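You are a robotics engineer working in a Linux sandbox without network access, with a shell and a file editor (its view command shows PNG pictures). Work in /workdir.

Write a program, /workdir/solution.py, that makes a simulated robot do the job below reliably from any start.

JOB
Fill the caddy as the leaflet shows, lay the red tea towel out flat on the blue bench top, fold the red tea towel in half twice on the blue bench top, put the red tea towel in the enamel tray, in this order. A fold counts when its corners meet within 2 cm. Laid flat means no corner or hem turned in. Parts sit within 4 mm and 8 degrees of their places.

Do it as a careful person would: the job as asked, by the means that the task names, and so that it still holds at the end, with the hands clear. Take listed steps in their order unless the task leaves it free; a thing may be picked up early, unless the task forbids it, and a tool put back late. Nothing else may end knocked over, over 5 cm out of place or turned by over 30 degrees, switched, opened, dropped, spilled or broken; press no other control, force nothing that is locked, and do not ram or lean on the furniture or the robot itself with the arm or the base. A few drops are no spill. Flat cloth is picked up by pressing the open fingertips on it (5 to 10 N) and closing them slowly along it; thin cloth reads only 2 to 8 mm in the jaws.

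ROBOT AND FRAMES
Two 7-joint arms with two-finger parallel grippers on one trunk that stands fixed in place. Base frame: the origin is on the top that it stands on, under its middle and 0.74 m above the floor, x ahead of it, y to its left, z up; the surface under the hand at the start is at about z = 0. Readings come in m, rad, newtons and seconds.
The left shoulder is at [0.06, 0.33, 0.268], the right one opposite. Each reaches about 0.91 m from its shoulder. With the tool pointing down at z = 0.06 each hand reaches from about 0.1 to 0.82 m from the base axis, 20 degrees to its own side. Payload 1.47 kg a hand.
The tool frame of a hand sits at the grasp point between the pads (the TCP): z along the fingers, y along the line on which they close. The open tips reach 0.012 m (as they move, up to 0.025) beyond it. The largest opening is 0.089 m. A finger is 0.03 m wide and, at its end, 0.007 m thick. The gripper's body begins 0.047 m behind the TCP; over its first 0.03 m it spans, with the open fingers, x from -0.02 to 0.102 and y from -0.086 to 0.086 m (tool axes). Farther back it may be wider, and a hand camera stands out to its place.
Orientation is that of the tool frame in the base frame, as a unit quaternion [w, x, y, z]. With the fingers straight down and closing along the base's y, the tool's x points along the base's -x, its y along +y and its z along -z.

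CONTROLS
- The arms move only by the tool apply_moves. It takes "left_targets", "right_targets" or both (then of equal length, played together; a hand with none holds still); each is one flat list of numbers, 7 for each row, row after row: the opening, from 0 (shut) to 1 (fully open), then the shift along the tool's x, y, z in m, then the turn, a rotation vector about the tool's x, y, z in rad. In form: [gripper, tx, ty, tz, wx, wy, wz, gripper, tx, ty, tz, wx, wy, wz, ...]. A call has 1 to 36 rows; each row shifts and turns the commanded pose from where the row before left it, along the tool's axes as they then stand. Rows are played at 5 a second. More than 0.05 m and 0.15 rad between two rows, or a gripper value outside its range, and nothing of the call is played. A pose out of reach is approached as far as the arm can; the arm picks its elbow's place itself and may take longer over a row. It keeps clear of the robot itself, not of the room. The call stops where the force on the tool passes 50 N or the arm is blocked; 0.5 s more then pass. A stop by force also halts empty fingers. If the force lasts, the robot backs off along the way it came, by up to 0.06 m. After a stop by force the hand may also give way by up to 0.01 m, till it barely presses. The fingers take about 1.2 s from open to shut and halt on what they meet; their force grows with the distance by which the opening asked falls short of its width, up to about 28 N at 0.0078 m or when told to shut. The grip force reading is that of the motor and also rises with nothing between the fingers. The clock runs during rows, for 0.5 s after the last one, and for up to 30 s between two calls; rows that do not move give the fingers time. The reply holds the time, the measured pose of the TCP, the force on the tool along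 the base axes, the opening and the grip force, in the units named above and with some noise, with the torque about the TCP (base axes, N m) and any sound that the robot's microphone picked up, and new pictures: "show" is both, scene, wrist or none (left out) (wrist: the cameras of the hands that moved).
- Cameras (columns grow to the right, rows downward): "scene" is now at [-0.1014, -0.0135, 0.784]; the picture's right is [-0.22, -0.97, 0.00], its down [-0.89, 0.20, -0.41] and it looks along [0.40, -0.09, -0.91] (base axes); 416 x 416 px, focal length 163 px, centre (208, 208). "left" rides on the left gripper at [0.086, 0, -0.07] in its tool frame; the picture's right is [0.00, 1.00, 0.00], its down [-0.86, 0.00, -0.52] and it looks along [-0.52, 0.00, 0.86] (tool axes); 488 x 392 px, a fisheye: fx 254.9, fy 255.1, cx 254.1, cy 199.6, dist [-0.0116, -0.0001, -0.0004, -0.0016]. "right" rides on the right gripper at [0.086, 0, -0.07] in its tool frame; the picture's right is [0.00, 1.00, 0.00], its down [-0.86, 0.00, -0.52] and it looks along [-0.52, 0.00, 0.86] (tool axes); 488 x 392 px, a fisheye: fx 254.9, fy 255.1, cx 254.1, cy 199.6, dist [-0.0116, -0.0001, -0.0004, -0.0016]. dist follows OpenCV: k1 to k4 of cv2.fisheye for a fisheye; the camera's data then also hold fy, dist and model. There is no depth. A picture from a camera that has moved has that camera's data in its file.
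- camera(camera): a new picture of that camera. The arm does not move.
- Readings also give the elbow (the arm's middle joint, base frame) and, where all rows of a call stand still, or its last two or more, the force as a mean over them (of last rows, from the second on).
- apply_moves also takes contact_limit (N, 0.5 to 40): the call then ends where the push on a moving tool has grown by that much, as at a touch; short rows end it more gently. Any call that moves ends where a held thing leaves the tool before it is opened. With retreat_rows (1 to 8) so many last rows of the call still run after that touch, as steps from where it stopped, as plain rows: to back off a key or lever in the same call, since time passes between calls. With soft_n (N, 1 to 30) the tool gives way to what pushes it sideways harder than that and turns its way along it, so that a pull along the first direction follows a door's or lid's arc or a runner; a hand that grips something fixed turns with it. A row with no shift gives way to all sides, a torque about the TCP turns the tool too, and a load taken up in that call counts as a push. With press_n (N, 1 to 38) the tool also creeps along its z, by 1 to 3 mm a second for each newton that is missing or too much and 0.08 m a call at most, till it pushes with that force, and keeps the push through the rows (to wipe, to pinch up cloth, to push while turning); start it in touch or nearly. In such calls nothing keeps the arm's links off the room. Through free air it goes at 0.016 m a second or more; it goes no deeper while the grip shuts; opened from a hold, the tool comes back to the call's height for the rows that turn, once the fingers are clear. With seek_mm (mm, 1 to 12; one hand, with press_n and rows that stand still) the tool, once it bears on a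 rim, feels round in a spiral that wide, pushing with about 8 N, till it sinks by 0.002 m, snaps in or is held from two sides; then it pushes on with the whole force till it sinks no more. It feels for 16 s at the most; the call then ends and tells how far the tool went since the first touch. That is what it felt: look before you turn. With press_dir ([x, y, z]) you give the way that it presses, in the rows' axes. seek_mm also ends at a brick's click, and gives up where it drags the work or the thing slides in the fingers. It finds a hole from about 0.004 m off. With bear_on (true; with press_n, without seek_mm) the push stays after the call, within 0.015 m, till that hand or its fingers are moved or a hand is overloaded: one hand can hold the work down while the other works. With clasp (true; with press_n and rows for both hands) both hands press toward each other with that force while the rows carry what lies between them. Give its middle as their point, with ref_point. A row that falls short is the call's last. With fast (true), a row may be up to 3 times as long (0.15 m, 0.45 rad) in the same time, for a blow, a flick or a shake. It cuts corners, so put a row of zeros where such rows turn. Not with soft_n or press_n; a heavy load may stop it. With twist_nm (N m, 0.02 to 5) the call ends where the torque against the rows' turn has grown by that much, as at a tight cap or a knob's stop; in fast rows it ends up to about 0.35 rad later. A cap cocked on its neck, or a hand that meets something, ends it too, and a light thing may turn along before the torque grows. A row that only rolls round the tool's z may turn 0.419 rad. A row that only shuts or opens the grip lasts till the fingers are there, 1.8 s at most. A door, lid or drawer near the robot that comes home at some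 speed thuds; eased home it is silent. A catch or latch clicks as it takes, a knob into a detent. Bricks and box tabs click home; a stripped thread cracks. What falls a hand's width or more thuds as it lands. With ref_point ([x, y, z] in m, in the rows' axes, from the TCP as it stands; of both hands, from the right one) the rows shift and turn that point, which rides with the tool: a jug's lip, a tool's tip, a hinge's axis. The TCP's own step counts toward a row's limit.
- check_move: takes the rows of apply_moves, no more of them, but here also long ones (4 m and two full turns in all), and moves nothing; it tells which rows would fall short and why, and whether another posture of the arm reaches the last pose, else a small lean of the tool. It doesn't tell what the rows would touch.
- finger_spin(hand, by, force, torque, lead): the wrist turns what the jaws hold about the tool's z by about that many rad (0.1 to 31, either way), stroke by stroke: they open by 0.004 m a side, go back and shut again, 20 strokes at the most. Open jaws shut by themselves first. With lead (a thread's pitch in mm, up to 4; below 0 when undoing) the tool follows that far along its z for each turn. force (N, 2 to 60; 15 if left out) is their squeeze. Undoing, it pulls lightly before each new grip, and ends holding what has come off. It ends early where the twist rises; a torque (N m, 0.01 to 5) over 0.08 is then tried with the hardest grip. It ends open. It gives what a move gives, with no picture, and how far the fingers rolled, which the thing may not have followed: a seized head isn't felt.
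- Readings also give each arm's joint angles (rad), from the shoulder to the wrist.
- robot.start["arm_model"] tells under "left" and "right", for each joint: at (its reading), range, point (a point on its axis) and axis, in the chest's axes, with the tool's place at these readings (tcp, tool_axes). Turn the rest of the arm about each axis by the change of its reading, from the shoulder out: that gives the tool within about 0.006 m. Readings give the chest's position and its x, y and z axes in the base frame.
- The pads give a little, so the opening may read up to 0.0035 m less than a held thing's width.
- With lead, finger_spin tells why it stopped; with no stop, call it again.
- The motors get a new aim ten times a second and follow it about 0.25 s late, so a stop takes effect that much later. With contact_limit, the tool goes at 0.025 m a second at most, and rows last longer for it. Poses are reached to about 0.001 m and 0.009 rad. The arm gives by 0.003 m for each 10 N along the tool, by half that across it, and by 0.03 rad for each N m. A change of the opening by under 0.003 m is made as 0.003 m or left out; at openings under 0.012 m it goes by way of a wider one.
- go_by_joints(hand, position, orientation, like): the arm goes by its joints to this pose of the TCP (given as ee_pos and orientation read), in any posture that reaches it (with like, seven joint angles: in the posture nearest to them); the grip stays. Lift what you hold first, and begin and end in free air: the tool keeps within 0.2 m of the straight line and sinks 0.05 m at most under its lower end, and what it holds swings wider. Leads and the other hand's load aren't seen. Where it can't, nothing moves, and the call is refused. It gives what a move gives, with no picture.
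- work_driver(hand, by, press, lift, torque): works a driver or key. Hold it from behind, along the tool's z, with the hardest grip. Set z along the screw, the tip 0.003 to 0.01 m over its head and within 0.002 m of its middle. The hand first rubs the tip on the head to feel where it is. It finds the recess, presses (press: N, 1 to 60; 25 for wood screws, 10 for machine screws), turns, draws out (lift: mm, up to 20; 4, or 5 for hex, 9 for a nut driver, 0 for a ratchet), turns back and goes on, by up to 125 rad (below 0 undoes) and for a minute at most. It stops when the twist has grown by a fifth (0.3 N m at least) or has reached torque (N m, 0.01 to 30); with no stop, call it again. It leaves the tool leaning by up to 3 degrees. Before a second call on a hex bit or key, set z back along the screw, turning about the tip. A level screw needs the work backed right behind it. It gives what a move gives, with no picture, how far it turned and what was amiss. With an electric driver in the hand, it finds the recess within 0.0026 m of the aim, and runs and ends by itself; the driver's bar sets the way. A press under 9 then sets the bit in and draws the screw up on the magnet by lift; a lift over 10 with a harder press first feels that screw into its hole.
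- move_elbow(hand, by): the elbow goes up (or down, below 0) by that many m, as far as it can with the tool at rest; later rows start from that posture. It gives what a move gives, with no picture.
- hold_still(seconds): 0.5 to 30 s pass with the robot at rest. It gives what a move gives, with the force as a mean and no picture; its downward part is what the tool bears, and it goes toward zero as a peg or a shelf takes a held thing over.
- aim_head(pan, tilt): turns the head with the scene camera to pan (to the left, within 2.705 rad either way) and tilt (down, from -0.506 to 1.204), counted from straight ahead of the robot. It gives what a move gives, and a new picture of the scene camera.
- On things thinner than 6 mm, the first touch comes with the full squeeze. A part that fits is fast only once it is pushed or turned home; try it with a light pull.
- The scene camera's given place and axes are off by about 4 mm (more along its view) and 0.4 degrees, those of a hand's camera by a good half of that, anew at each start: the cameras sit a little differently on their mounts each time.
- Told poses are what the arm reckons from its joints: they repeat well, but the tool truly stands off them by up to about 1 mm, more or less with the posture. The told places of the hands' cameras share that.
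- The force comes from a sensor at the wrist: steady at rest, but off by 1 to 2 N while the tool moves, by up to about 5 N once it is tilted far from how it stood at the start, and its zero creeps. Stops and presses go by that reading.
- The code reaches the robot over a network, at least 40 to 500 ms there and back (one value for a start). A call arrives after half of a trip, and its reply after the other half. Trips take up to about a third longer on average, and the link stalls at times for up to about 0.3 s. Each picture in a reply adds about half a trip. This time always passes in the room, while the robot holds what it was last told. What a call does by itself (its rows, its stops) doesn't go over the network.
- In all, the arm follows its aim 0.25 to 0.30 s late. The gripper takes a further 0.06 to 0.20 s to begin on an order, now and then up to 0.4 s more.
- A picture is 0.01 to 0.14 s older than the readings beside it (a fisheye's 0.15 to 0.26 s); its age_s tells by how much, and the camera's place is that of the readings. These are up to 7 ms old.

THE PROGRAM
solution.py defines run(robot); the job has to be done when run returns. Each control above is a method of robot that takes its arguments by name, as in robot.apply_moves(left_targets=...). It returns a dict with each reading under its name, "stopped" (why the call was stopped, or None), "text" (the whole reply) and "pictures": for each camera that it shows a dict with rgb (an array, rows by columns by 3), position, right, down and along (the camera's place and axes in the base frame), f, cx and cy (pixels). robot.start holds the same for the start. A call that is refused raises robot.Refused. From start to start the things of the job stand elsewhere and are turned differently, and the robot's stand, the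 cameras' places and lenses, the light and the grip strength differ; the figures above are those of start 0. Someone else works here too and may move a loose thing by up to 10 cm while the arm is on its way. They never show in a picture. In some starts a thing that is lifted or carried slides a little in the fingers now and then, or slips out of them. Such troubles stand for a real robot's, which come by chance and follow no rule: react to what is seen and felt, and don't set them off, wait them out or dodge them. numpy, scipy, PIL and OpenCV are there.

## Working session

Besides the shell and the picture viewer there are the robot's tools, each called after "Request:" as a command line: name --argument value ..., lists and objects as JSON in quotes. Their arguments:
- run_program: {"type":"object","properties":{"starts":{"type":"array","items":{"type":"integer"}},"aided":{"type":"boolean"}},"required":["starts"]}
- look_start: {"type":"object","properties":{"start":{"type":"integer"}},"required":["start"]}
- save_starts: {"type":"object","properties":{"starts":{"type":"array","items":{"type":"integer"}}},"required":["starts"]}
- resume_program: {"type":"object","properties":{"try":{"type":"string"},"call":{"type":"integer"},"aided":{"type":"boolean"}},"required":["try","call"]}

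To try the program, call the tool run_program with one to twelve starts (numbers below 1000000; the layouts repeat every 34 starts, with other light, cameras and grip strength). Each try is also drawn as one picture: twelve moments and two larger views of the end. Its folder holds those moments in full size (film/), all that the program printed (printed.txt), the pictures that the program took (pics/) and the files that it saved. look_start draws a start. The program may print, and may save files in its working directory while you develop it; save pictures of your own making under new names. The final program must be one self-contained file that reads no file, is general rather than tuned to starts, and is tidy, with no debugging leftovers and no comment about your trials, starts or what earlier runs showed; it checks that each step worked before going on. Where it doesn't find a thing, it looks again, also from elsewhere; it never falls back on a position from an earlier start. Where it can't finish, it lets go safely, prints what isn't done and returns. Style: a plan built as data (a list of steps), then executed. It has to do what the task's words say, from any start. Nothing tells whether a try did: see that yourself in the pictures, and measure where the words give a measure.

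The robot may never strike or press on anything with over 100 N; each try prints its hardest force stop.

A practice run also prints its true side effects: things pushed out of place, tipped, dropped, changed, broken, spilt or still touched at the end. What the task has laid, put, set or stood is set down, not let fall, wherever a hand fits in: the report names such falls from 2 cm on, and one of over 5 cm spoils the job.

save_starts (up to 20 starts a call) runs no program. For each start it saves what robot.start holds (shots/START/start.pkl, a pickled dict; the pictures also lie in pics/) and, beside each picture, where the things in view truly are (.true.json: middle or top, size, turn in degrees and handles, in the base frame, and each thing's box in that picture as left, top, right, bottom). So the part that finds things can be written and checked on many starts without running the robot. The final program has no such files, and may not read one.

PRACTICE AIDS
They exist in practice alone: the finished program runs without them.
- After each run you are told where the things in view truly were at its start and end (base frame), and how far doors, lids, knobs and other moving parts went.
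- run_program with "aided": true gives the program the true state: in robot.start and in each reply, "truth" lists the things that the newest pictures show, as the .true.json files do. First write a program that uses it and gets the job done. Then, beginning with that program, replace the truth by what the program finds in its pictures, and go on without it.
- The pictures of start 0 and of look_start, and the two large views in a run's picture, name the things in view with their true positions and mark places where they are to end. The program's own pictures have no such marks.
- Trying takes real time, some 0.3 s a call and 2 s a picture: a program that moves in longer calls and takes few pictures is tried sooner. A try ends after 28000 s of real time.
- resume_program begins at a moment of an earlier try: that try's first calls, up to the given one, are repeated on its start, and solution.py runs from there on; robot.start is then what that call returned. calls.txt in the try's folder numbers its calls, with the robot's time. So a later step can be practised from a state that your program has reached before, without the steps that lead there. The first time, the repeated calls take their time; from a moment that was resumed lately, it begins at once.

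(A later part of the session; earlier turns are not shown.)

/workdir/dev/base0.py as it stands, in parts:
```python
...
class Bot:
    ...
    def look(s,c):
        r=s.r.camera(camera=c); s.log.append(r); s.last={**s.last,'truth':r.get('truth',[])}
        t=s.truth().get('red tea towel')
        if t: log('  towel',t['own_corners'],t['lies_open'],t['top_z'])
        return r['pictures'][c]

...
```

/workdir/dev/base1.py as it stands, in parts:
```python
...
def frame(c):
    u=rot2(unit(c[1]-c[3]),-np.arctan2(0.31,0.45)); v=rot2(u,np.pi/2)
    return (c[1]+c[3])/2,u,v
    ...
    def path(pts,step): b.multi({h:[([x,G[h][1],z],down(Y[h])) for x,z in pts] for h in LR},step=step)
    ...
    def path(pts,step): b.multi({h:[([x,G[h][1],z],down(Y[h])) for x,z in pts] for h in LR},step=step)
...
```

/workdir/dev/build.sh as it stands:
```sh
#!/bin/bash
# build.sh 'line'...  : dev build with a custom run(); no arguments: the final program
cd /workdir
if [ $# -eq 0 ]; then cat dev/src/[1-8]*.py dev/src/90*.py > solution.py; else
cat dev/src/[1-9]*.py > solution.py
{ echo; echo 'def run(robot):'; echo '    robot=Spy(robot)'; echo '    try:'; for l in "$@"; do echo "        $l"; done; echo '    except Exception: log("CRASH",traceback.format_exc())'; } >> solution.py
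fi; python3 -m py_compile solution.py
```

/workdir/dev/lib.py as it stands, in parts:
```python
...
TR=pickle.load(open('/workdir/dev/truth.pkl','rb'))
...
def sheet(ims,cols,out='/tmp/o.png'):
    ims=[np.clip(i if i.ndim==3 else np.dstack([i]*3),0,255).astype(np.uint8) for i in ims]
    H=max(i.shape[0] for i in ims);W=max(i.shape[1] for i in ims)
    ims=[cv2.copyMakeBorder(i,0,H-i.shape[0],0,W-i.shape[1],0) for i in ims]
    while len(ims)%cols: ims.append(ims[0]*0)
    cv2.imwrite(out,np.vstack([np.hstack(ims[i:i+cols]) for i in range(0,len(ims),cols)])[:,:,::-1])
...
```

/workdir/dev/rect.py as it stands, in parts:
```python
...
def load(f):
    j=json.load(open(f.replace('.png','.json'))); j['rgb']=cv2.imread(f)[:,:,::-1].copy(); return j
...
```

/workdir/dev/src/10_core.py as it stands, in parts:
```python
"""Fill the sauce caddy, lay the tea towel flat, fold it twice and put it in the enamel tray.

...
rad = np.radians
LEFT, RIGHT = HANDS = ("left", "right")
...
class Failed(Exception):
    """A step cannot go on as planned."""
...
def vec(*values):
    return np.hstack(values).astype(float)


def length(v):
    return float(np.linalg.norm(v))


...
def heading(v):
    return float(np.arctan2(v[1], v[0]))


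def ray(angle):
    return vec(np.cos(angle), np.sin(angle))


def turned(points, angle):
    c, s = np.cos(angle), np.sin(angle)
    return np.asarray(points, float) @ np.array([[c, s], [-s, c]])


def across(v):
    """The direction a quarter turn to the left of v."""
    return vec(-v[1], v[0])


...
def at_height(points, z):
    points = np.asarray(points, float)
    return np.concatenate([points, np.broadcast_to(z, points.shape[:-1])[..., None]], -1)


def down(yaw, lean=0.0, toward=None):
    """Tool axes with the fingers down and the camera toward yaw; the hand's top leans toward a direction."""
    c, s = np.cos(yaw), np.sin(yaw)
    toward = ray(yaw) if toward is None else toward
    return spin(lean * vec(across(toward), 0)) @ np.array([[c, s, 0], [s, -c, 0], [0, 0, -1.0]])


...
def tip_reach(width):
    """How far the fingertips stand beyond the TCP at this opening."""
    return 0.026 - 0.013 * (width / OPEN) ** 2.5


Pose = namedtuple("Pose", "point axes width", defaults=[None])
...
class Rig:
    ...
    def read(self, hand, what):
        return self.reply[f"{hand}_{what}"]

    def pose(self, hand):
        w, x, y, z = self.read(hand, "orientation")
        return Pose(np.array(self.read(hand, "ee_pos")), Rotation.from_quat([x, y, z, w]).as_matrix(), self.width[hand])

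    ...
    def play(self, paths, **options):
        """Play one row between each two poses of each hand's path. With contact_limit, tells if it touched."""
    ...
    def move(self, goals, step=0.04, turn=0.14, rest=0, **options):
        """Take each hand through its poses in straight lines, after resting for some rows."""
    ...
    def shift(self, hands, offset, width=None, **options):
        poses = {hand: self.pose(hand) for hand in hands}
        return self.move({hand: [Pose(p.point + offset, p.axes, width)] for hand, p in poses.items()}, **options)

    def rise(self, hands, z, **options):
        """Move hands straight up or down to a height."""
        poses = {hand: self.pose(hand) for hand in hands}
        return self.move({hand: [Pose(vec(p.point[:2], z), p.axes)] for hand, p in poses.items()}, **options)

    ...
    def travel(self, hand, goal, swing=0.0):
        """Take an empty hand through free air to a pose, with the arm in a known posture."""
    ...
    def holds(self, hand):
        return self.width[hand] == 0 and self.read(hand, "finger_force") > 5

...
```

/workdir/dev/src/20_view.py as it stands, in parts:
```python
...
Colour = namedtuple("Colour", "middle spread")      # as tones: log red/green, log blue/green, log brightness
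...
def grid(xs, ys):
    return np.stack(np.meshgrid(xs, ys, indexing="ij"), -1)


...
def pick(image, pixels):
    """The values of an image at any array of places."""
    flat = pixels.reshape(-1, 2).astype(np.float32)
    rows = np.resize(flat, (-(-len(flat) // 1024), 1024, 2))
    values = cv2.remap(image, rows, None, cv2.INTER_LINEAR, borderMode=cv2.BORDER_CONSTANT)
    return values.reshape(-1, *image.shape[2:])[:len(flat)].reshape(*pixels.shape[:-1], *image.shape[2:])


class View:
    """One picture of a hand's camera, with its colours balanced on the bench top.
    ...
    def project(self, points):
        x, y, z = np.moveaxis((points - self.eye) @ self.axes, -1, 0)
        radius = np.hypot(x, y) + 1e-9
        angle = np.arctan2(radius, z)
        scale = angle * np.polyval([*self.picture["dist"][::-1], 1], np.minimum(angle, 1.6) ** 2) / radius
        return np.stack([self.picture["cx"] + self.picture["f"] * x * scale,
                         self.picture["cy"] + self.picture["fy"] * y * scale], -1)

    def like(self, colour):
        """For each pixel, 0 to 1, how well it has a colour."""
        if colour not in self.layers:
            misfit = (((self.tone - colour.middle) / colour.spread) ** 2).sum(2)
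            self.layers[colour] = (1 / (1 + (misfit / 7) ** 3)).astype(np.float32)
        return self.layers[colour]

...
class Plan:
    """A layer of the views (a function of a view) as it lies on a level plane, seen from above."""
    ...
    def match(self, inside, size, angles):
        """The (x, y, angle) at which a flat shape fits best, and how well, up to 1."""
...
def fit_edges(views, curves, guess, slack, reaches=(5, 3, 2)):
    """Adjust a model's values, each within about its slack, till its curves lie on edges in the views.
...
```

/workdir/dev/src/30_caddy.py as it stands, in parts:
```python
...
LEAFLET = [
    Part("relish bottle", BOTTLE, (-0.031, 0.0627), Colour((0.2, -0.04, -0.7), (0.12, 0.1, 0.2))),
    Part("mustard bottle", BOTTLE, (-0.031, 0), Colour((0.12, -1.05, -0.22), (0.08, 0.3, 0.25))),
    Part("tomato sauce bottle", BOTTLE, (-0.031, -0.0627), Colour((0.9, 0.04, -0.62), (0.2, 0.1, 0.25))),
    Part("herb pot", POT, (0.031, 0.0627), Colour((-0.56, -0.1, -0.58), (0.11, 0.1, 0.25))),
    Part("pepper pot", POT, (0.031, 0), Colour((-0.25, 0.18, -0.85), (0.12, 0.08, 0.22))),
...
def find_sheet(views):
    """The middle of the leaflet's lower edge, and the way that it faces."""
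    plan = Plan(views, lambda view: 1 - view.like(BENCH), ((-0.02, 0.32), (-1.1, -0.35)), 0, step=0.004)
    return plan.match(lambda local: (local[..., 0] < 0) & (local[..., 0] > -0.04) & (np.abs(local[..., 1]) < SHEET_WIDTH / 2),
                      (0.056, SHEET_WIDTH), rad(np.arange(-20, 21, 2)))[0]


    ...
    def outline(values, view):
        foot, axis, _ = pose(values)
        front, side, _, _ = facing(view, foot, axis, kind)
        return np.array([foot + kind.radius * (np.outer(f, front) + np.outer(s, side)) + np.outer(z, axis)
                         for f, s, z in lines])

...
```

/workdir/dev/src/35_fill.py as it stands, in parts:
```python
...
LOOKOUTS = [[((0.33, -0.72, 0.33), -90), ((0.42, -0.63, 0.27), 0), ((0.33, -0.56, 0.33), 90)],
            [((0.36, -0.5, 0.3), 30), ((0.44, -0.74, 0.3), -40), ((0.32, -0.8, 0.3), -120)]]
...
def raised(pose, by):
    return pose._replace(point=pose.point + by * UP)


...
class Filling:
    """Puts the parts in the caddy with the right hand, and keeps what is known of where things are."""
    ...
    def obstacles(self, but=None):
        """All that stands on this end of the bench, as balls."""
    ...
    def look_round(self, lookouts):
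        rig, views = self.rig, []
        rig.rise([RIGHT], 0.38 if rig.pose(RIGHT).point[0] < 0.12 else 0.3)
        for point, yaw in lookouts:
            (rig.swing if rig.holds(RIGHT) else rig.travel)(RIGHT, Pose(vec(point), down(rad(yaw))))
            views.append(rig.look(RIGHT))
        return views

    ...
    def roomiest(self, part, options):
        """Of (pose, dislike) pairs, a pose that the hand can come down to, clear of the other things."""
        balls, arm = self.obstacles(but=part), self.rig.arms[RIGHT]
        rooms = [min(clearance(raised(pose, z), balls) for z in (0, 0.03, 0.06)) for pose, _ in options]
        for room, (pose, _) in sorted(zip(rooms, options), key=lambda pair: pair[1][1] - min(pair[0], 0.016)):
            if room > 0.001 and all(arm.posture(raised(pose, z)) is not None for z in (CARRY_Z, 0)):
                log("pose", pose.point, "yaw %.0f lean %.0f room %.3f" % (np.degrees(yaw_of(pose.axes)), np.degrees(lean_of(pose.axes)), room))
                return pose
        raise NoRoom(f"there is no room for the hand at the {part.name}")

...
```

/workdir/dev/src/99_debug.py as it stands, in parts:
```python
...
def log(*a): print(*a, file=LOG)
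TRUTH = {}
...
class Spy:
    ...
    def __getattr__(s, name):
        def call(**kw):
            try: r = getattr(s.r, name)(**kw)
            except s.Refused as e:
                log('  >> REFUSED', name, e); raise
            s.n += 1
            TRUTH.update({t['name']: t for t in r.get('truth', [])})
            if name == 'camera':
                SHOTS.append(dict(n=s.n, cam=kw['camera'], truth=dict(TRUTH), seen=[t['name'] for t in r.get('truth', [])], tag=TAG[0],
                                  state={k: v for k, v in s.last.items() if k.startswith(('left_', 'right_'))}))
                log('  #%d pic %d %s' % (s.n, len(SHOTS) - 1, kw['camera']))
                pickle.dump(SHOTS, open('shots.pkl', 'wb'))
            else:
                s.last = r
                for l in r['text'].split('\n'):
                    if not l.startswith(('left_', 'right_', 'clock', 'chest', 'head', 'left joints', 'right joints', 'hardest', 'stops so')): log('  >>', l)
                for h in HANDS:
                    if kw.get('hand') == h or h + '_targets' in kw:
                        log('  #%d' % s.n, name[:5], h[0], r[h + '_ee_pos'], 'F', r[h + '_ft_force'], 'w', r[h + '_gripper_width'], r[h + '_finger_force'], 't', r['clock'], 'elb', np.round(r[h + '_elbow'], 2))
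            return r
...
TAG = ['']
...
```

```bash
cd /workdir; ls runs/057_start0/; cat > /tmp/a.py <<'E'
exec(open('dev/lib.py').read())
M=pickle.load(open('dev/mounts.pkl','rb')); print(type(M), list(M)[:3] if isinstance(M,dict) else len(M))
def last_view(s):
    f=sorted(glob.glob(f'runs/057_start{s}/pics/*_right.png'))[-1]
    j=json.load(open(f.replace('.png','.json'))); j['rgb']=cv2.imread(f)[:,:,::-1].copy()
    return View(j,M[s] if s in M else np.zeros(6),Pose(vec(0.38,-0.28,0.3),down(0),0.089))
ims=[]
for s in range(12):
    v=last_view(s); c=np.array(TR[s]['red tea towel']['own_corners']); m=(c[1]+c[3])/2
    P=at_height(grid(np.arange(-.08,.08,.002),np.arange(-.1,.1,.002))+m[:2],0.003)
    t=pick(v.tone,v.project(P)).reshape(-1,3); o=np.argsort(t[:,0])
    tr=np.array(TR[s]['enamel tray']['centre']); T=pick(v.tone,v.project(at_height(grid(np.arange(-.1,.1,.01),np.arange(-.08,.08,.01))+tr[:2],0.004))).reshape(-1,3)
    print(s,'red',t[o[len(o)//2:]].mean(0).round(2),'cream',t[o[len(o)//20:len(o)//7]].mean(0).round(2),'tray',np.median(T,0).round(2))
    if s in (0,6,4):
        G=at_height(grid(np.arange(.62,.1,-.001),np.arange(0.0,-.6,-.001)),0.003)
        ims+=[pick(v.rgb,v.project(G)),(pick(v.tone[...,0]-v.tone[...,1],v.project(G))+.6)*150]
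sheet([ims[0],ims[2],ims[4],ims[1],ims[3],ims[5]],3)
E
python3 /tmp/a.py
```

```text
calls.txt
film
film.png
log.txt
pics
printed.txt
solution.py
<class 'dict'> ['runs/059_start46', 'runs/059_start47', 'runs/059_start48']
0 red [ 0.82 -0.08 -0.49] cream [ 0.14 -0.05  0.12] tray [-0.06 -0.05  0.46]
1 red [ 0.85 -0.07 -0.41] cream [ 0.15 -0.04  0.21] tray [-0.06 -0.05  0.52]
2 red [ 0.82 -0.03 -0.41] cream [ 0.16 -0.02  0.18] tray [-0.04 -0.05  0.37]
3 red [ 0.8  -0.03 -0.54] cream [ 0.14 -0.02  0.05] tray [-0.06 -0.04  0.29]
4 red [ 0.88 -0.08 -0.45] cream [ 0.16 -0.05  0.21] tray [-0.05 -0.04  0.61]
5 red [ 0.85 -0.07 -0.46] cream [ 0.15 -0.04  0.16] tray [-0.05 -0.04  0.5 ]
6 red [ 0.83 -0.05 -0.55] cream [ 0.15 -0.04  0.06] tray [-0.11  0.04  0.82]
7 red [ 0.81 -0.03 -0.47] cream [ 0.15 -0.02  0.11] tray [-0.05 -0.05  0.41]
8 red [ 0.86 -0.08 -0.45] cream [ 0.16 -0.05  0.17] tray [-0.04 -0.06  0.45]
9 red [ 0.88 -0.08 -0.48] cream [ 0.16 -0.05  0.16] tray [-0.05 -0.05  0.59]
10 red [ 0.85 -0.05 -0.43] cream [ 0.16 -0.03  0.18] tray [-0.04 -0.06  0.45]
11 red [ 0.86 -0.07 -0.45] cream [ 0.17 -0.05  0.17] tray [-0.04 -0.07  0.42]
```

View /tmp/o.png

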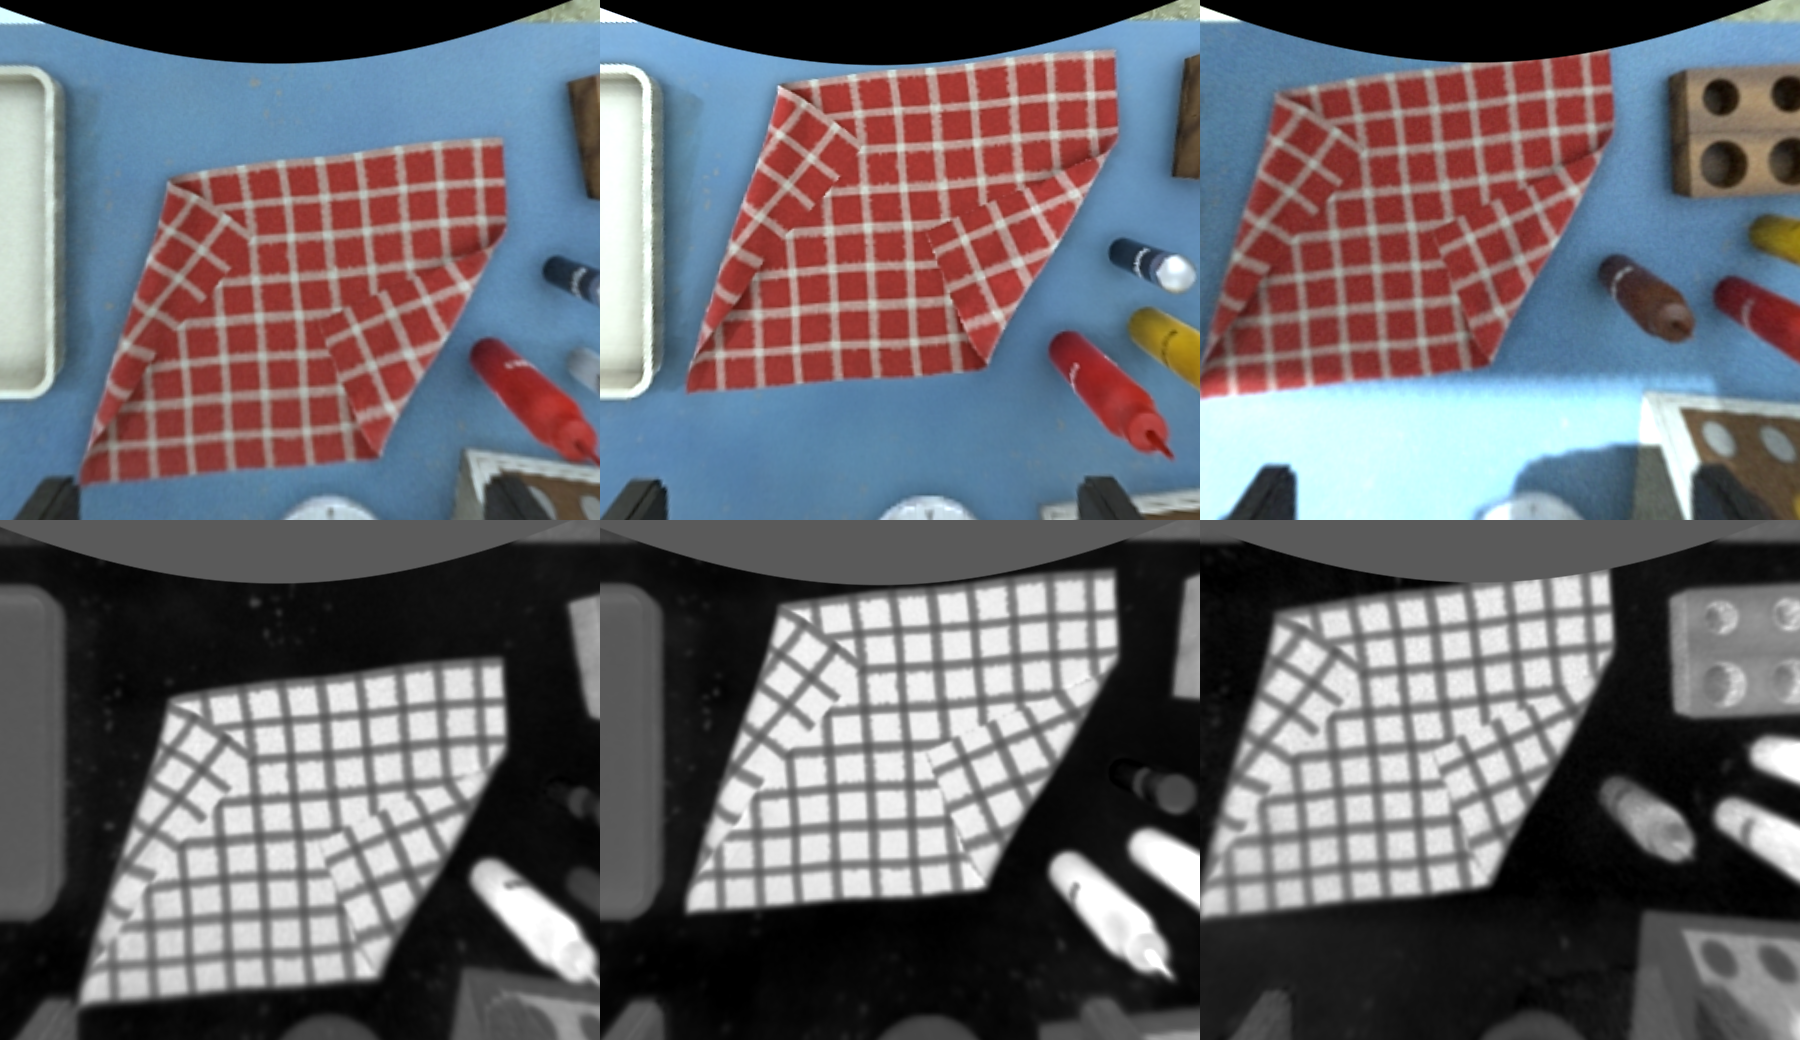

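```bash
cd /workdir; cat > dev/src/40_cloth.py <<'E'


# ---------------------------------------------------------------- seeing the towel and the tray

TOWEL_SIZE = vec(0.31, 0.45)
TRAY_SIZE, TRAY_TOP = vec(0.3, 0.225), 0.03
ENAMEL = Colour((-0.06, -0.03, 0.45), (0.05, 0.06, 0.3))
FAR_LEFT, NEAR_LEFT, NEAR_RIGHT, FAR_RIGHT = range(4)
SIGNS = np.array([(1, 1), (-1, 1), (-1, -1), (1, -1)])


class Box(namedtuple("Box", "centre angle size")):
    """A rectangle on the bench."""

    def at(self, local):
        return self.centre + turned(local, self.angle)

    def corners(self, inset=0.0):
        return self.at(SIGNS * (self.size / 2 - inset))

    def sides(self, count=40):
        return np.linspace(self.corners(), np.roll(self.corners(), -1, 0), count, axis=1)

    def outside(self, points):
        """How far points lie outside the rectangle; below 0 within."""
        return (np.abs(turned(points - self.centre, -self.angle)) - self.size / 2).max(-1)


def disc(radius, step):
    return cv2.getStructuringElement(cv2.MORPH_ELLIPSE, (2 * round(radius / step) + 1,) * 2)


class Cloth:
    """The towel's outline in some views, the box that its straight sides lie on, and its outermost corners."""

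    def __init__(self, views, z=0.003):
        plan = Plan(views, lambda view: view.tone[..., 0].copy(), ((0.05, 0.68), (-0.75, 0.32)), z, step=0.001)
        red = cv2.morphologyEx(np.uint8(plan.value > 0.45), cv2.MORPH_CLOSE, disc(0.009, plan.step))
        _, labels, sizes, _ = cv2.connectedComponentsWithStats(red)
        if sizes[1:, 4].max(initial=0) * plan.step ** 2 < 0.01:
            raise Failed("the towel is not in sight")
        red = np.uint8(labels == 1 + sizes[1:, 4].argmax())
        mask = red | cv2.dilate(red, np.ones((17, 17))) & (plan.value > 0.02) & (plan.seen > 0.5)
        columns, rows = max(cv2.findContours(mask, cv2.RETR_EXTERNAL, cv2.CHAIN_APPROX_NONE)[0], key=len)[:, 0].T
        self.outline = plan.places[rows, columns]
        self.whole = cv2.erode(plan.seen, disc(0.005, plan.step))[rows, columns].min() > 0.5
        self.box = max(map(self.box_at, rad(np.arange(-45, 45, 0.5))), key=lambda box: np.exp(
            -np.abs(box.outside(self.outline)) / 0.004).sum())
        self.corners = self.outline[(self.outline @ turned(SIGNS, self.box.angle).T).argmax(0)]

    def box_at(self, angle):
        low, high = np.percentile(turned(self.outline, -angle), (1, 99), axis=0)
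        return Box(turned((low + high) / 2, angle), angle, high - low)


def find_tray(views):
    plan = Plan(views, lambda view: view.like(ENAMEL), ((0.1, 0.7), (-0.3, 0.4)), TRAY_TOP / 2, step=0.004)
    guess, score = plan.match(lambda local: (np.abs(local) < TRAY_SIZE / 2).all(-1), TRAY_SIZE, rad(np.arange(-30, 31, 2)))
    if score < 0.3:
        raise Failed("the tray is not in sight")

    def silhouette(values, view):
        box = Box(values[:2], values[2], TRAY_SIZE)
        facing_eye = turned([(0, 1), (-1, 0), (0, -1), (1, 0)], box.angle) @ (view.eye[:2] - box.centre) > np.tile(TRAY_SIZE[::-1], 2) / 2
        return at_height(box.sides()[:, 6:-6], np.where(facing_eye, 0, TRAY_TOP)[:, None])

    values = fit_edges(views, silhouette, guess, vec(0.01, 0.01, 0.03), reaches=(7, 4, 2))[0]
    return Box(values[:2], values[2], TRAY_SIZE)


def find_bench_edge(views, y):
    """The x at which the bench top ends, ahead of the robot and about this y."""
    plan = Plan(views, lambda view: view.tone[..., 0] - view.tone[..., 1], ((0.45, 0.7), (y - 0.1, y + 0.1)), 0, step=0.001)
    blue = ((plan.value < -0.25) & (plan.seen > 0.5)).mean(1) > 0.15
    if not blue.any() or plan.seen[np.flatnonzero(blue)[-1] + 1:][:5].sum() == 0:
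        raise Failed("the edge of the bench is not in sight")
    return plan.places[blue, 0, 0].max()
E
cat > /tmp/a.py <<'E'
exec(open('dev/lib.py').read())
import time
def last_view(s):
    f=sorted(glob.glob(f'runs/057_start{s}/pics/*_right.png'))[-1]
    j=json.load(open(f.replace('.png','.json'))); j['rgb']=cv2.imread(f)[:,:,::-1].copy()
    return View(j,np.zeros(6),Pose(vec(0.38,-0.28,0.3),down(0),0.089))
for s in range(12):
    v=last_view(s); c=np.array(TR[s]['red tea towel']['own_corners'])[:,:2]; m=(c[1]+c[3])/2; a=np.degrees(heading(c[1]-c[3])-np.arctan2(.31,.45))-90
    t=time.time(); C=Cloth([v]); t=time.time()-t; T=find_tray([v])
    print(s,'%.2f'%t,C.whole,(1000*(C.box.centre-m)).round(),'%.1f'%(np.degrees(C.box.angle)-a),C.box.size,(1000*(C.corners-c))[[1,3]].round().ravel(),'tray',(1000*(T.centre-TR[s]['enamel tray']['centre'][:2])).round(1),'%.1f'%np.degrees(T.angle))
E
python3 /tmp/a.py
```

```text
0 0.26 False [-0. -6.] 0.1 [0.3107 0.4347] [  1. -19.  -2.   5.] tray [-6. 15.] 0.5
1 0.17 False [-5.  1.] -0.6 [0.3038 0.4449] [  1.   0. -12.   1.] tray [-0.2  0.2] 1.3
2 0.19 False [ 1. -2.] 0.6 [0.3105 0.4451] [ 0. -7. -1.  3.] tray [-3.2 17.5] -0.0
3 0.18 False [-1. -4.] 0.2 [0.3131 0.4449] [ -1. -14.  -1.   1.] tray [-3.2 18.4] 0.2
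4 0.15 True [0. 3.] -0.1 [0.3129 0.4513] [0. 4. 0. 4.] tray [-5. 17.] -0.0
5 0.19 True [-3.  4.] 0.1 [0.3116 0.4549] [-3.  6. -3.  4.] tray [-5.  11.7] -2.0
6 0.19 False [-0. -2.] -0.1 [0.3041 0.4478] [ 5. -3. -4. -1.] tray [ 0.6 -1. ] 0.0
7 0.19 False [-3.  1.] -0.4 [0.312  0.4475] [-3.  1. -5.  4.] tray [-6.2 12.5] 0.9
8 0.19 False [-2. -3.] -0.5 [0.3078 0.4435] [ 2. -4. -6.  1.] tray [ 0.8 -4.5] -0.1
9 0.18 False [-1.  2.] 0.1 [0.3143 0.4543] [-2.  4.  1.  4.] tray [-4.8 16.5] -0.9
10 0.20 False [2. 1.] -0.2 [0.3139 0.4528] [4. 4. 2. 1.] tray [-1.6 16.2] 0.1
11 0.17 False [-1.  1.] -0.2 [0.3151 0.4567] [-2.  4.  0.  0.] tray [-4.3 20. ] -0.2
```

```bash
cd /workdir; python3 - <<'E'
p='dev/src/40_cloth.py'; s=open(p).read()
a=s.index('def find_tray'); b=s.index('def find_bench_edge')
s=s[:a]+'''def find_tray(views):
    plan = Plan(views, lambda view: view.like(ENAMEL), ((0.1, 0.7), (-0.3, 0.4)), TRAY_TOP, step=0.003)
    guess, score = plan.match(lambda local: (np.abs(local) < TRAY_SIZE / 2).all(-1), TRAY_SIZE, rad(np.arange(-30, 31, 2)))
    if score < 0.3:
        raise Failed("the tray is not in sight")
    values, _ = fit_edges(views, lambda values, view: at_height(Box(values[:2], values[2], TRAY_SIZE).sides()[:, 6:-6], TRAY_TOP),
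                          guess, vec(0.005, 0.005, 0.02))
    return Box(values[:2], values[2], TRAY_SIZE)


'''+s[b:]
open(p,'w').write(s)
E
cat > dev/src/45_fold.py <<'E'


# ---------------------------------------------------------------- working the towel

CAMERA = vec(0.086, 0, -0.07)       # where a hand's camera rides, in the tool frame
PARKED = Pose(vec(0.28, 0.32, 0.25), down(0))
INWARD = {LEFT: rad(-90), RIGHT: rad(90)}
STRIP_SIZE = TOWEL_SIZE * (0.5, 1)


def by_tip(tip, axes, width=None):
    """The pose that puts the middle between the fingertips at a point."""
    return Pose(tip - tip_reach(width or 0) * axes[:, 2], axes, width)


def by_finger(tip, axes, width, side):
    """The pose that puts the tip of the finger on one side at a point."""
    return by_tip(tip - axes[:, 1] * np.sign(axes[:2, 1] @ side) * max(width, 0.004) / 2, axes, width)


class Folding:
    """Lays the towel flat, folds it and puts it in the tray. It is always measured with the right hand's camera."""

    def __init__(self, rig, filling):
        self.rig, self.filling = rig, filling
        self.tray = self.cloth = None

    # -- looking

    def look(self, point, height, yaw=0.0):
        """A view straight down on a point, with the left hand out of the way."""
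        axes = down(yaw, rad(-10))
        if length(self.rig.pose(LEFT).point - PARKED.point) > 0.01:
            self.rig.travel(LEFT, PARKED)
        self.rig.travel(RIGHT, Pose(vec(point, height) - axes @ CAMERA, axes))
        return self.rig.look(RIGHT)

    def see_tray(self):
        self.tray = find_tray([self.look(vec(0.38, 0.05), 0.4, rad(90))])
        self.tray = find_tray([self.look(self.tray.centre, 0.3, rad(90))])
        log("TRAY", error_tray(self.tray))

    def see(self, centre, height=0.42, yaw=0.0):
        """Measure the towel, from further places while a part of it is out of sight."""
        views = [self.look(centre, height, yaw)]
        self.cloth = Cloth(views)
        for offset in (0.06, -0.06):
            if not self.cloth.whole:
                views.append(self.look(self.cloth.box.centre + offset * ray(yaw), 0.42, yaw))
                self.cloth = Cloth(views)
        note(self.cloth)
        return self.cloth

    def berth(self, wish, margin):
        """The box nearest to a wished one that keeps a margin from all other things, or as much of it as can be."""
        balls = self.filling.obstacles()
        things = np.vstack([balls[balls[:, 2] < 0.02], at_height(at_height(self.tray.sides(), 0), 0).reshape(-1, 4),
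                            *(vec(arm.base, 0, 0.055) for arm in self.rig.arms.values())])
        shifts = grid(*[np.arange(-0.06, 0.061, 0.002)] * 2).reshape(-1, 2)
        rooms = (wish.outside(things[:, :2] - shifts[:, None]) - things[:, 3]).min(1)
        best = np.argmax(10 * np.minimum(rooms, margin) - np.linalg.norm(shifts, axis=1))
        log("BERTH", wish.centre + shifts[best], "room %.3f" % rooms[best])
        return wish._replace(centre=wish.centre + shifts[best])

    # -- what the hands do

    def come_down(self, poses):
        """Bring hands to poses just over the cloth, from above."""
        for hand in sorted(poses, reverse=True):
            self.rig.travel(hand, Pose(vec(poses[hand].point[:2], 0.15), poses[hand].axes))
        self.rig.move({hand: [raised(pose, 0.02), pose] for hand, pose in poses.items()}, step=0.03)

    def stroke(self, paths, force=4, width=0.0, step=0.008):
        """Press fingertips on the cloth and draw it along; a path is a list of (point, yaw)."""
        paths = {hand: [by_tip(vec(point, 0.008), down(yaw), width) for point, yaw in path] for hand, path in paths.items()}
        self.come_down({hand: path[0] for hand, path in paths.items()})
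        self.rig.move({hand: path[1:] for hand, path in paths.items()}, step=step, turn=0.06, rest=5, press_n=force)
        self.rig.rise(paths, 0.15)

    def slide(self, boxes, holds, **options):
        """Draw the whole towel from box to box; holds gives each hand's (point, yaw) in the box's frame."""
        self.stroke({hand: [(box.at(point), box.angle + yaw) for box in boxes] for hand, (point, yaw) in holds.items()}, **options)

    def pinch(self, edges, outward, reach, width, lean):
        """Grip the cloth by its edge: one finger stays on it, the other pushes the edge up against that one."""
        widths = [width] * 5 + [*np.linspace(width, 0.016, int((width - 0.016) / 0.004) + 2), 0, 0, 0]
        paths = {hand: [by_tip(vec(point + (max(w, 0.003) / 2 - reach) * outward, 0.008), down(yaw, lean, outward))._replace(width=w)
                        for w in widths] for hand, (point, yaw) in edges.items()}
        self.come_down({hand: path[0] for hand, path in paths.items()})
        self.rig.play(paths, press_n=8)
        self.check_grip(edges)

    def check_grip(self, hands):
        log("GRIP", [self.rig.read(hand, "gripper_width") for hand in hands])
        if any(self.rig.read(hand, "gripper_width") < 0.001 for hand in hands):
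            raise Failed("the jaws missed the towel")

    def unhand(self, hands, outward, width):
        """Open the jaws slowly, following the edge as it drops, and lift the hands off."""
        poses = {hand: self.rig.pose(hand) for hand in hands}
        self.rig.play({hand: [Pose(pose.point + vec(outward * w / 4, 0), pose.axes, w)
                              for w in (0, 0, *np.linspace(0.013, width, 4), width)] for hand, pose in poses.items()})
        self.rig.shift(hands, vec(0.007 * outward, 0.05))

    # -- laying it flat

    def open_flap(self, box, corner):
        """Draw a turned-in corner out with one hand, while the other pins the cloth behind it."""
        normals = turned(SIGNS[corner] * np.array([ray(angle) for angle in rad(np.arange(10, 81))]), box.angle)
        depths = ((box.corners()[corner] - self.cloth.outline) @ normals.T).min(0)
        outward, depth = normals[depths.argmax()], depths.max()
        tip = box.corners()[corner] - (2 * depth - 0.016) * outward
        yaw = heading(across(outward) * np.sign(-outward[1]))
        hand, other = (LEFT, RIGHT) if outward[1] > 0 else (RIGHT, LEFT)
        log("FLAP", corner, "depth %.3f" % depth, tip, outward)
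        if hand == RIGHT:
            self.rig.travel(RIGHT, Pose(vec(tip, 0.15), down(yaw)))
        self.come_down({other: by_tip(vec(tip - 0.165 * outward, 0.006), down(yaw), 0.0)})
        self.rig.move({other: [self.rig.pose(other)]}, rest=4, press_n=8, bear_on=True)
        self.stroke({hand: [(tip + 0.015 * outward, yaw), (box.corners()[corner] - 0.03 * outward, yaw)]}, step=0.012)
        self.rig.rise([other], 0.15)

    def square_up(self, goal, corners):
        """Draw two opposite corners to their places."""
        inward = goal.corners(0.03) - goal.corners()
        self.stroke({hand: [(point[corner] + inward[corner], goal.angle + INWARD[hand])
                            for point in (self.cloth.corners, goal.corners())] for hand, corner in zip(HANDS, corners)}, step=0.006)

    def lay_flat(self):
        self.see_tray()
        goal = self.berth(Box(self.tray.centre + (-0.03, -0.35), 0.0, TOWEL_SIZE), 0.012)
        for _ in range(10):
            cloth = self.see(goal.centre)
            box = cloth.box._replace(size=TOWEL_SIZE)
            gaps = cdist(box.corners(), cloth.outline).min(1)
            errors = np.linalg.norm(cloth.corners - goal.corners(), axis=1)
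            log("GAPS", gaps, errors)
            if gaps.max() > 0.035:
                if np.linalg.norm(box.corners() - goal.corners(), axis=1).max() > 0.015:
                    self.slide([box, goal], {LEFT: ((-0.105, 0.11), rad(-25)), RIGHT: ((0.105, -0.165), rad(-25))}, step=0.006)
                else:
                    self.open_flap(box, gaps.argmax())
            elif errors.max() > 0.008:
                self.square_up(goal, (FAR_LEFT, NEAR_RIGHT) if errors.argmax() in (FAR_LEFT, NEAR_RIGHT) else (NEAR_LEFT, FAR_RIGHT))
            else:
                return
        raise Failed("the towel does not lie flat")

    # -- the first fold

    def fold_lengthwise(self):
        """Carry the two far corners over to the near ones."""
        rig, box, corners = self.rig, self.cloth.box, self.cloth.corners
        back, left = -ray(box.angle), across(ray(box.angle))
        yaws = {hand: box.angle + INWARD[hand] for hand in HANDS}
        starts = {LEFT: corners[FAR_LEFT] - 0.015 * left, RIGHT: corners[FAR_RIGHT] + 0.015 * left}
        ends = {LEFT: corners[NEAR_LEFT] - 0.015 * left, RIGHT: corners[NEAR_RIGHT] + 0.015 * left}
        self.pinch({hand: (starts[hand], yaws[hand]) for hand in HANDS}, -back, 0.033, 0.045, rad(1.5))
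        arc = [(0.04, 0.012), (0.24, 0.055), (0.43, 0.1), (0.52, 0.1), (0.73, 0.056), (0.95, 0.012), (1, 0.012)]
        rig.move({hand: [by_tip(vec(starts[hand] + 0.033 * back + (ends[hand] - starts[hand] - 0.066 * back) * share, z),
                                down(yaws[hand], rad(11.5 * share - 1.5), back)) for share, z in arc] for hand in HANDS},
                 step=0.02, turn=0.1)
        peek("landed")
        self.unhand(HANDS, back, 0.06)
        self.pat({hand: (ends[hand] - 0.01 * back, yaws[hand]) for hand in HANDS}, back)
        self.see(box.centre + back * TOWEL_SIZE[0] / 4, 0.3)

    def pat(self, spots, outward):
        """Smooth down edges that stand up, coming from behind them."""
        self.rig.move({hand: [by_tip(vec(point - back * outward, z), down(yaw), 0.0)
                              for back, z in ((0.022, 0.05), (0.022, 0.016), (0, 0.005))] for hand, (point, yaw) in spots.items()}, step=0.012)
        self.rig.shift(spots, 0, rest=3, press_n=6)
        self.rig.rise(spots, 0.15)

    # -- the second fold

    def turn_strip(self):
        """Turn the folded strip a quarter turn, so that one end hangs a little over the bench's far edge."""
        box = self.cloth.box
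        y = self.tray.centre[1] - 0.22
        edge = find_bench_edge([self.look(vec(0.56, y), 0.25)], y)
        log("EDGE %.4f" % edge)
        end = vec(edge + 0.02 - TOWEL_SIZE[1] / 2, y)
        way = [self.berth(Box(box.centre + (end - box.centre) * share, rad(angle), STRIP_SIZE), 0.012)
               for angle, share in ((10, 0), (20, 0), (45, (0.15, 0.04)), (70, (0.65, 0.58)))]
        self.slide([box, *way, Box(end, rad(90), STRIP_SIZE)], {LEFT: ((0, 0.15), INWARD[LEFT]), RIGHT: ((0, -0.15), INWARD[RIGHT])},
                   force=5, width=0.085, step=0.011)
        self.see(end, 0.32, rad(90))

    def fold_across(self):
        """Scoop up the end that hangs over the edge, as one turns a page, and carry it over to the other end."""
        rig, box, corners = self.rig, self.cloth.box, self.cloth.corners
        ahead, left, yaw = ray(box.angle), across(ray(box.angle)), box.angle + rad(90)
        start, axes = corners[FAR_RIGHT] + 0.052 * left + 0.002 * ahead, down(yaw, rad(30), ahead)

        def scoop(out, z, width=0.075):
            return by_finger(vec(start + out * ahead, z), axes, width, ahead)

        def tip(point, z, lean):
            return by_tip(vec(point, z), down(yaw, rad(lean), ahead))

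        rig.travel(RIGHT, Pose(vec(start, 0.15), down(yaw)))
        rig.move({RIGHT: [scoop(0.015, 0.03), scoop(0.015, -0.03), scoop(-0.011, -0.03)]}, step=0.02)
        rig.move({RIGHT: [scoop(-0.011, -0.012), scoop(-0.016, -0.002), scoop(-0.022, 0.008)]}, step=0.005)
        rig.play({RIGHT: [scoop(-0.022, 0.008, width) for width in (*np.linspace(0.075, 0.014, 8), 0, 0)]})
        self.check_grip([RIGHT])
        rig.move({RIGHT: [tip(start - 0.017 * ahead, 0.023, 30), tip(start + 0.02 * ahead, 0.04, 15), tip(start + 0.078 * ahead, 0.075, 0)]},
                 step=0.015, turn=0.08)
        near = corners[NEAR_RIGHT] + 0.115 * ahead
        near = peek("pulled", near)
        end = near + 0.052 * left + 0.02 * ahead
        rig.move({RIGHT: [tip(end + out * ahead + aside * left, z, lean) for out, aside, z, lean in (
            (0.29, 0, 0.13, 0), (0.2, 0.025, 0.15, 0), (0.125, 0.035, 0.11, -10), (0.055, 0.035, 0.052, -20),
            (0.02, 0.014, 0.025, -20), (0.005, 0, 0.016, -20), (0, 0, 0.016, -20))]}, step=0.02, turn=0.1)
        self.unhand([RIGHT], -ahead, 0.05)
        self.see(end + 0.095 * ahead + 0.025 * left, 0.28, rad(90))

    # -- into the tray

    def put_in_tray(self):
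        """Grip the folded towel by its doubled crease and draw it over the rim into the tray."""
        rig, box = self.rig, self.cloth.box
        left = across(ray(box.angle))
        start = box.at((0.08 - box.size[0] / 2, box.size[1] / 2))
        rig.travel(RIGHT, Pose(vec(0.36, -0.45, 0.25), down(rad(30))))
        self.pinch({LEFT: (start, box.angle)}, left, 0.04, 0.062, rad(3))
        axes = [down(self.tray.angle, rad(lean), left) for lean in (20, 30, 30, 25, 20, 20)]
        way = [start - 0.028 * left, *self.tray.at([(-0.032, y) for y in (-0.1325, -0.0725, 0.004, 0.034, 0.039)])]
        rig.move({LEFT: [by_tip(vec(point, z), turn) for point, z, turn in zip(way, (0.03, 0.075, 0.075, 0.04, 0.018, 0.016), axes)]},
                 step=0.015, turn=0.1)
        self.unhand([LEFT], left, 0.045)
        self.see(self.tray.centre, 0.3, rad(90))
E
cat >> dev/src/99_debug.py <<'E'

RIG = [None]
def tcorn(): return np.array(TRUTH['red tea towel']['own_corners'])
def note(cloth=None, tag=''):
    if 'red tea towel' not in TRUTH: return
    t = TRUTH['red tea towel']; c = tcorn(); d = lambda i, j: int(1000 * length(c[i] - c[j]))
    log("TOWEL", TAG[0], tag, (1000 * c).round().astype(int).tolist(), 'open', t.get('lies_open'), 'top', t['top_z'], 'gaps 01 %d 32 %d | 03 %d 12 %d 02 %d 13 %d' % (d(0, 1), d(3, 2), d(0, 3), d(1, 2), d(0, 2), d(1, 3)))
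    if cloth is not None:
        log("  SEEN", cloth.whole, cloth.box.centre, '%.1f' % np.degrees(cloth.box.angle), cloth.box.size, (1000 * cloth.corners).round().astype(int).tolist())
def error_tray(box):
    t = TRUTH.get('enamel tray')
    return (box.centre, box.angle) if not t else ((1000 * (box.centre - t['centre'][:2])).round(1), np.degrees(box.angle))
def peek(tag, default=None):
    RIG[0].look(RIGHT); note(None, tag)
    if default is not None:
        c = tcorn(); log("  GUESS", default); return (c[0, :2] + c[1, :2]) / 2
def dev_known(rig):
    """a Filling as it is after its job, from pictures"""
    RIG[0] = rig; f = Filling(rig)
    f.views = f.look_round(LOOKOUTS[0]); f.sheet = find_sheet(f.views)
    k = TRUTH['sauce caddy']; f.caddy = vec(k['centre'][:2], rad((k['yaw'] % 180) - 90)); f.placed = list(LEAFLET)
    return f
def dev_towel(rig, f, steps=('lay_flat', 'fold_lengthwise', 'turn_strip', 'fold_across', 'put_in_tray'), w=None):
    RIG[0] = rig; w = w or Folding(rig, f)
    for step in steps:
        TAG[0] = step; log("STEP", step, 'call', rig.robot.n); getattr(w, step)()
    return w
E
cat >> dev/lib.py <<'E'
def note(*a): pass
E
dev/build.sh 'rig=Rig(robot)' 'dev_towel(rig, dev_fill(rig))'
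```

```text
(no output)
```

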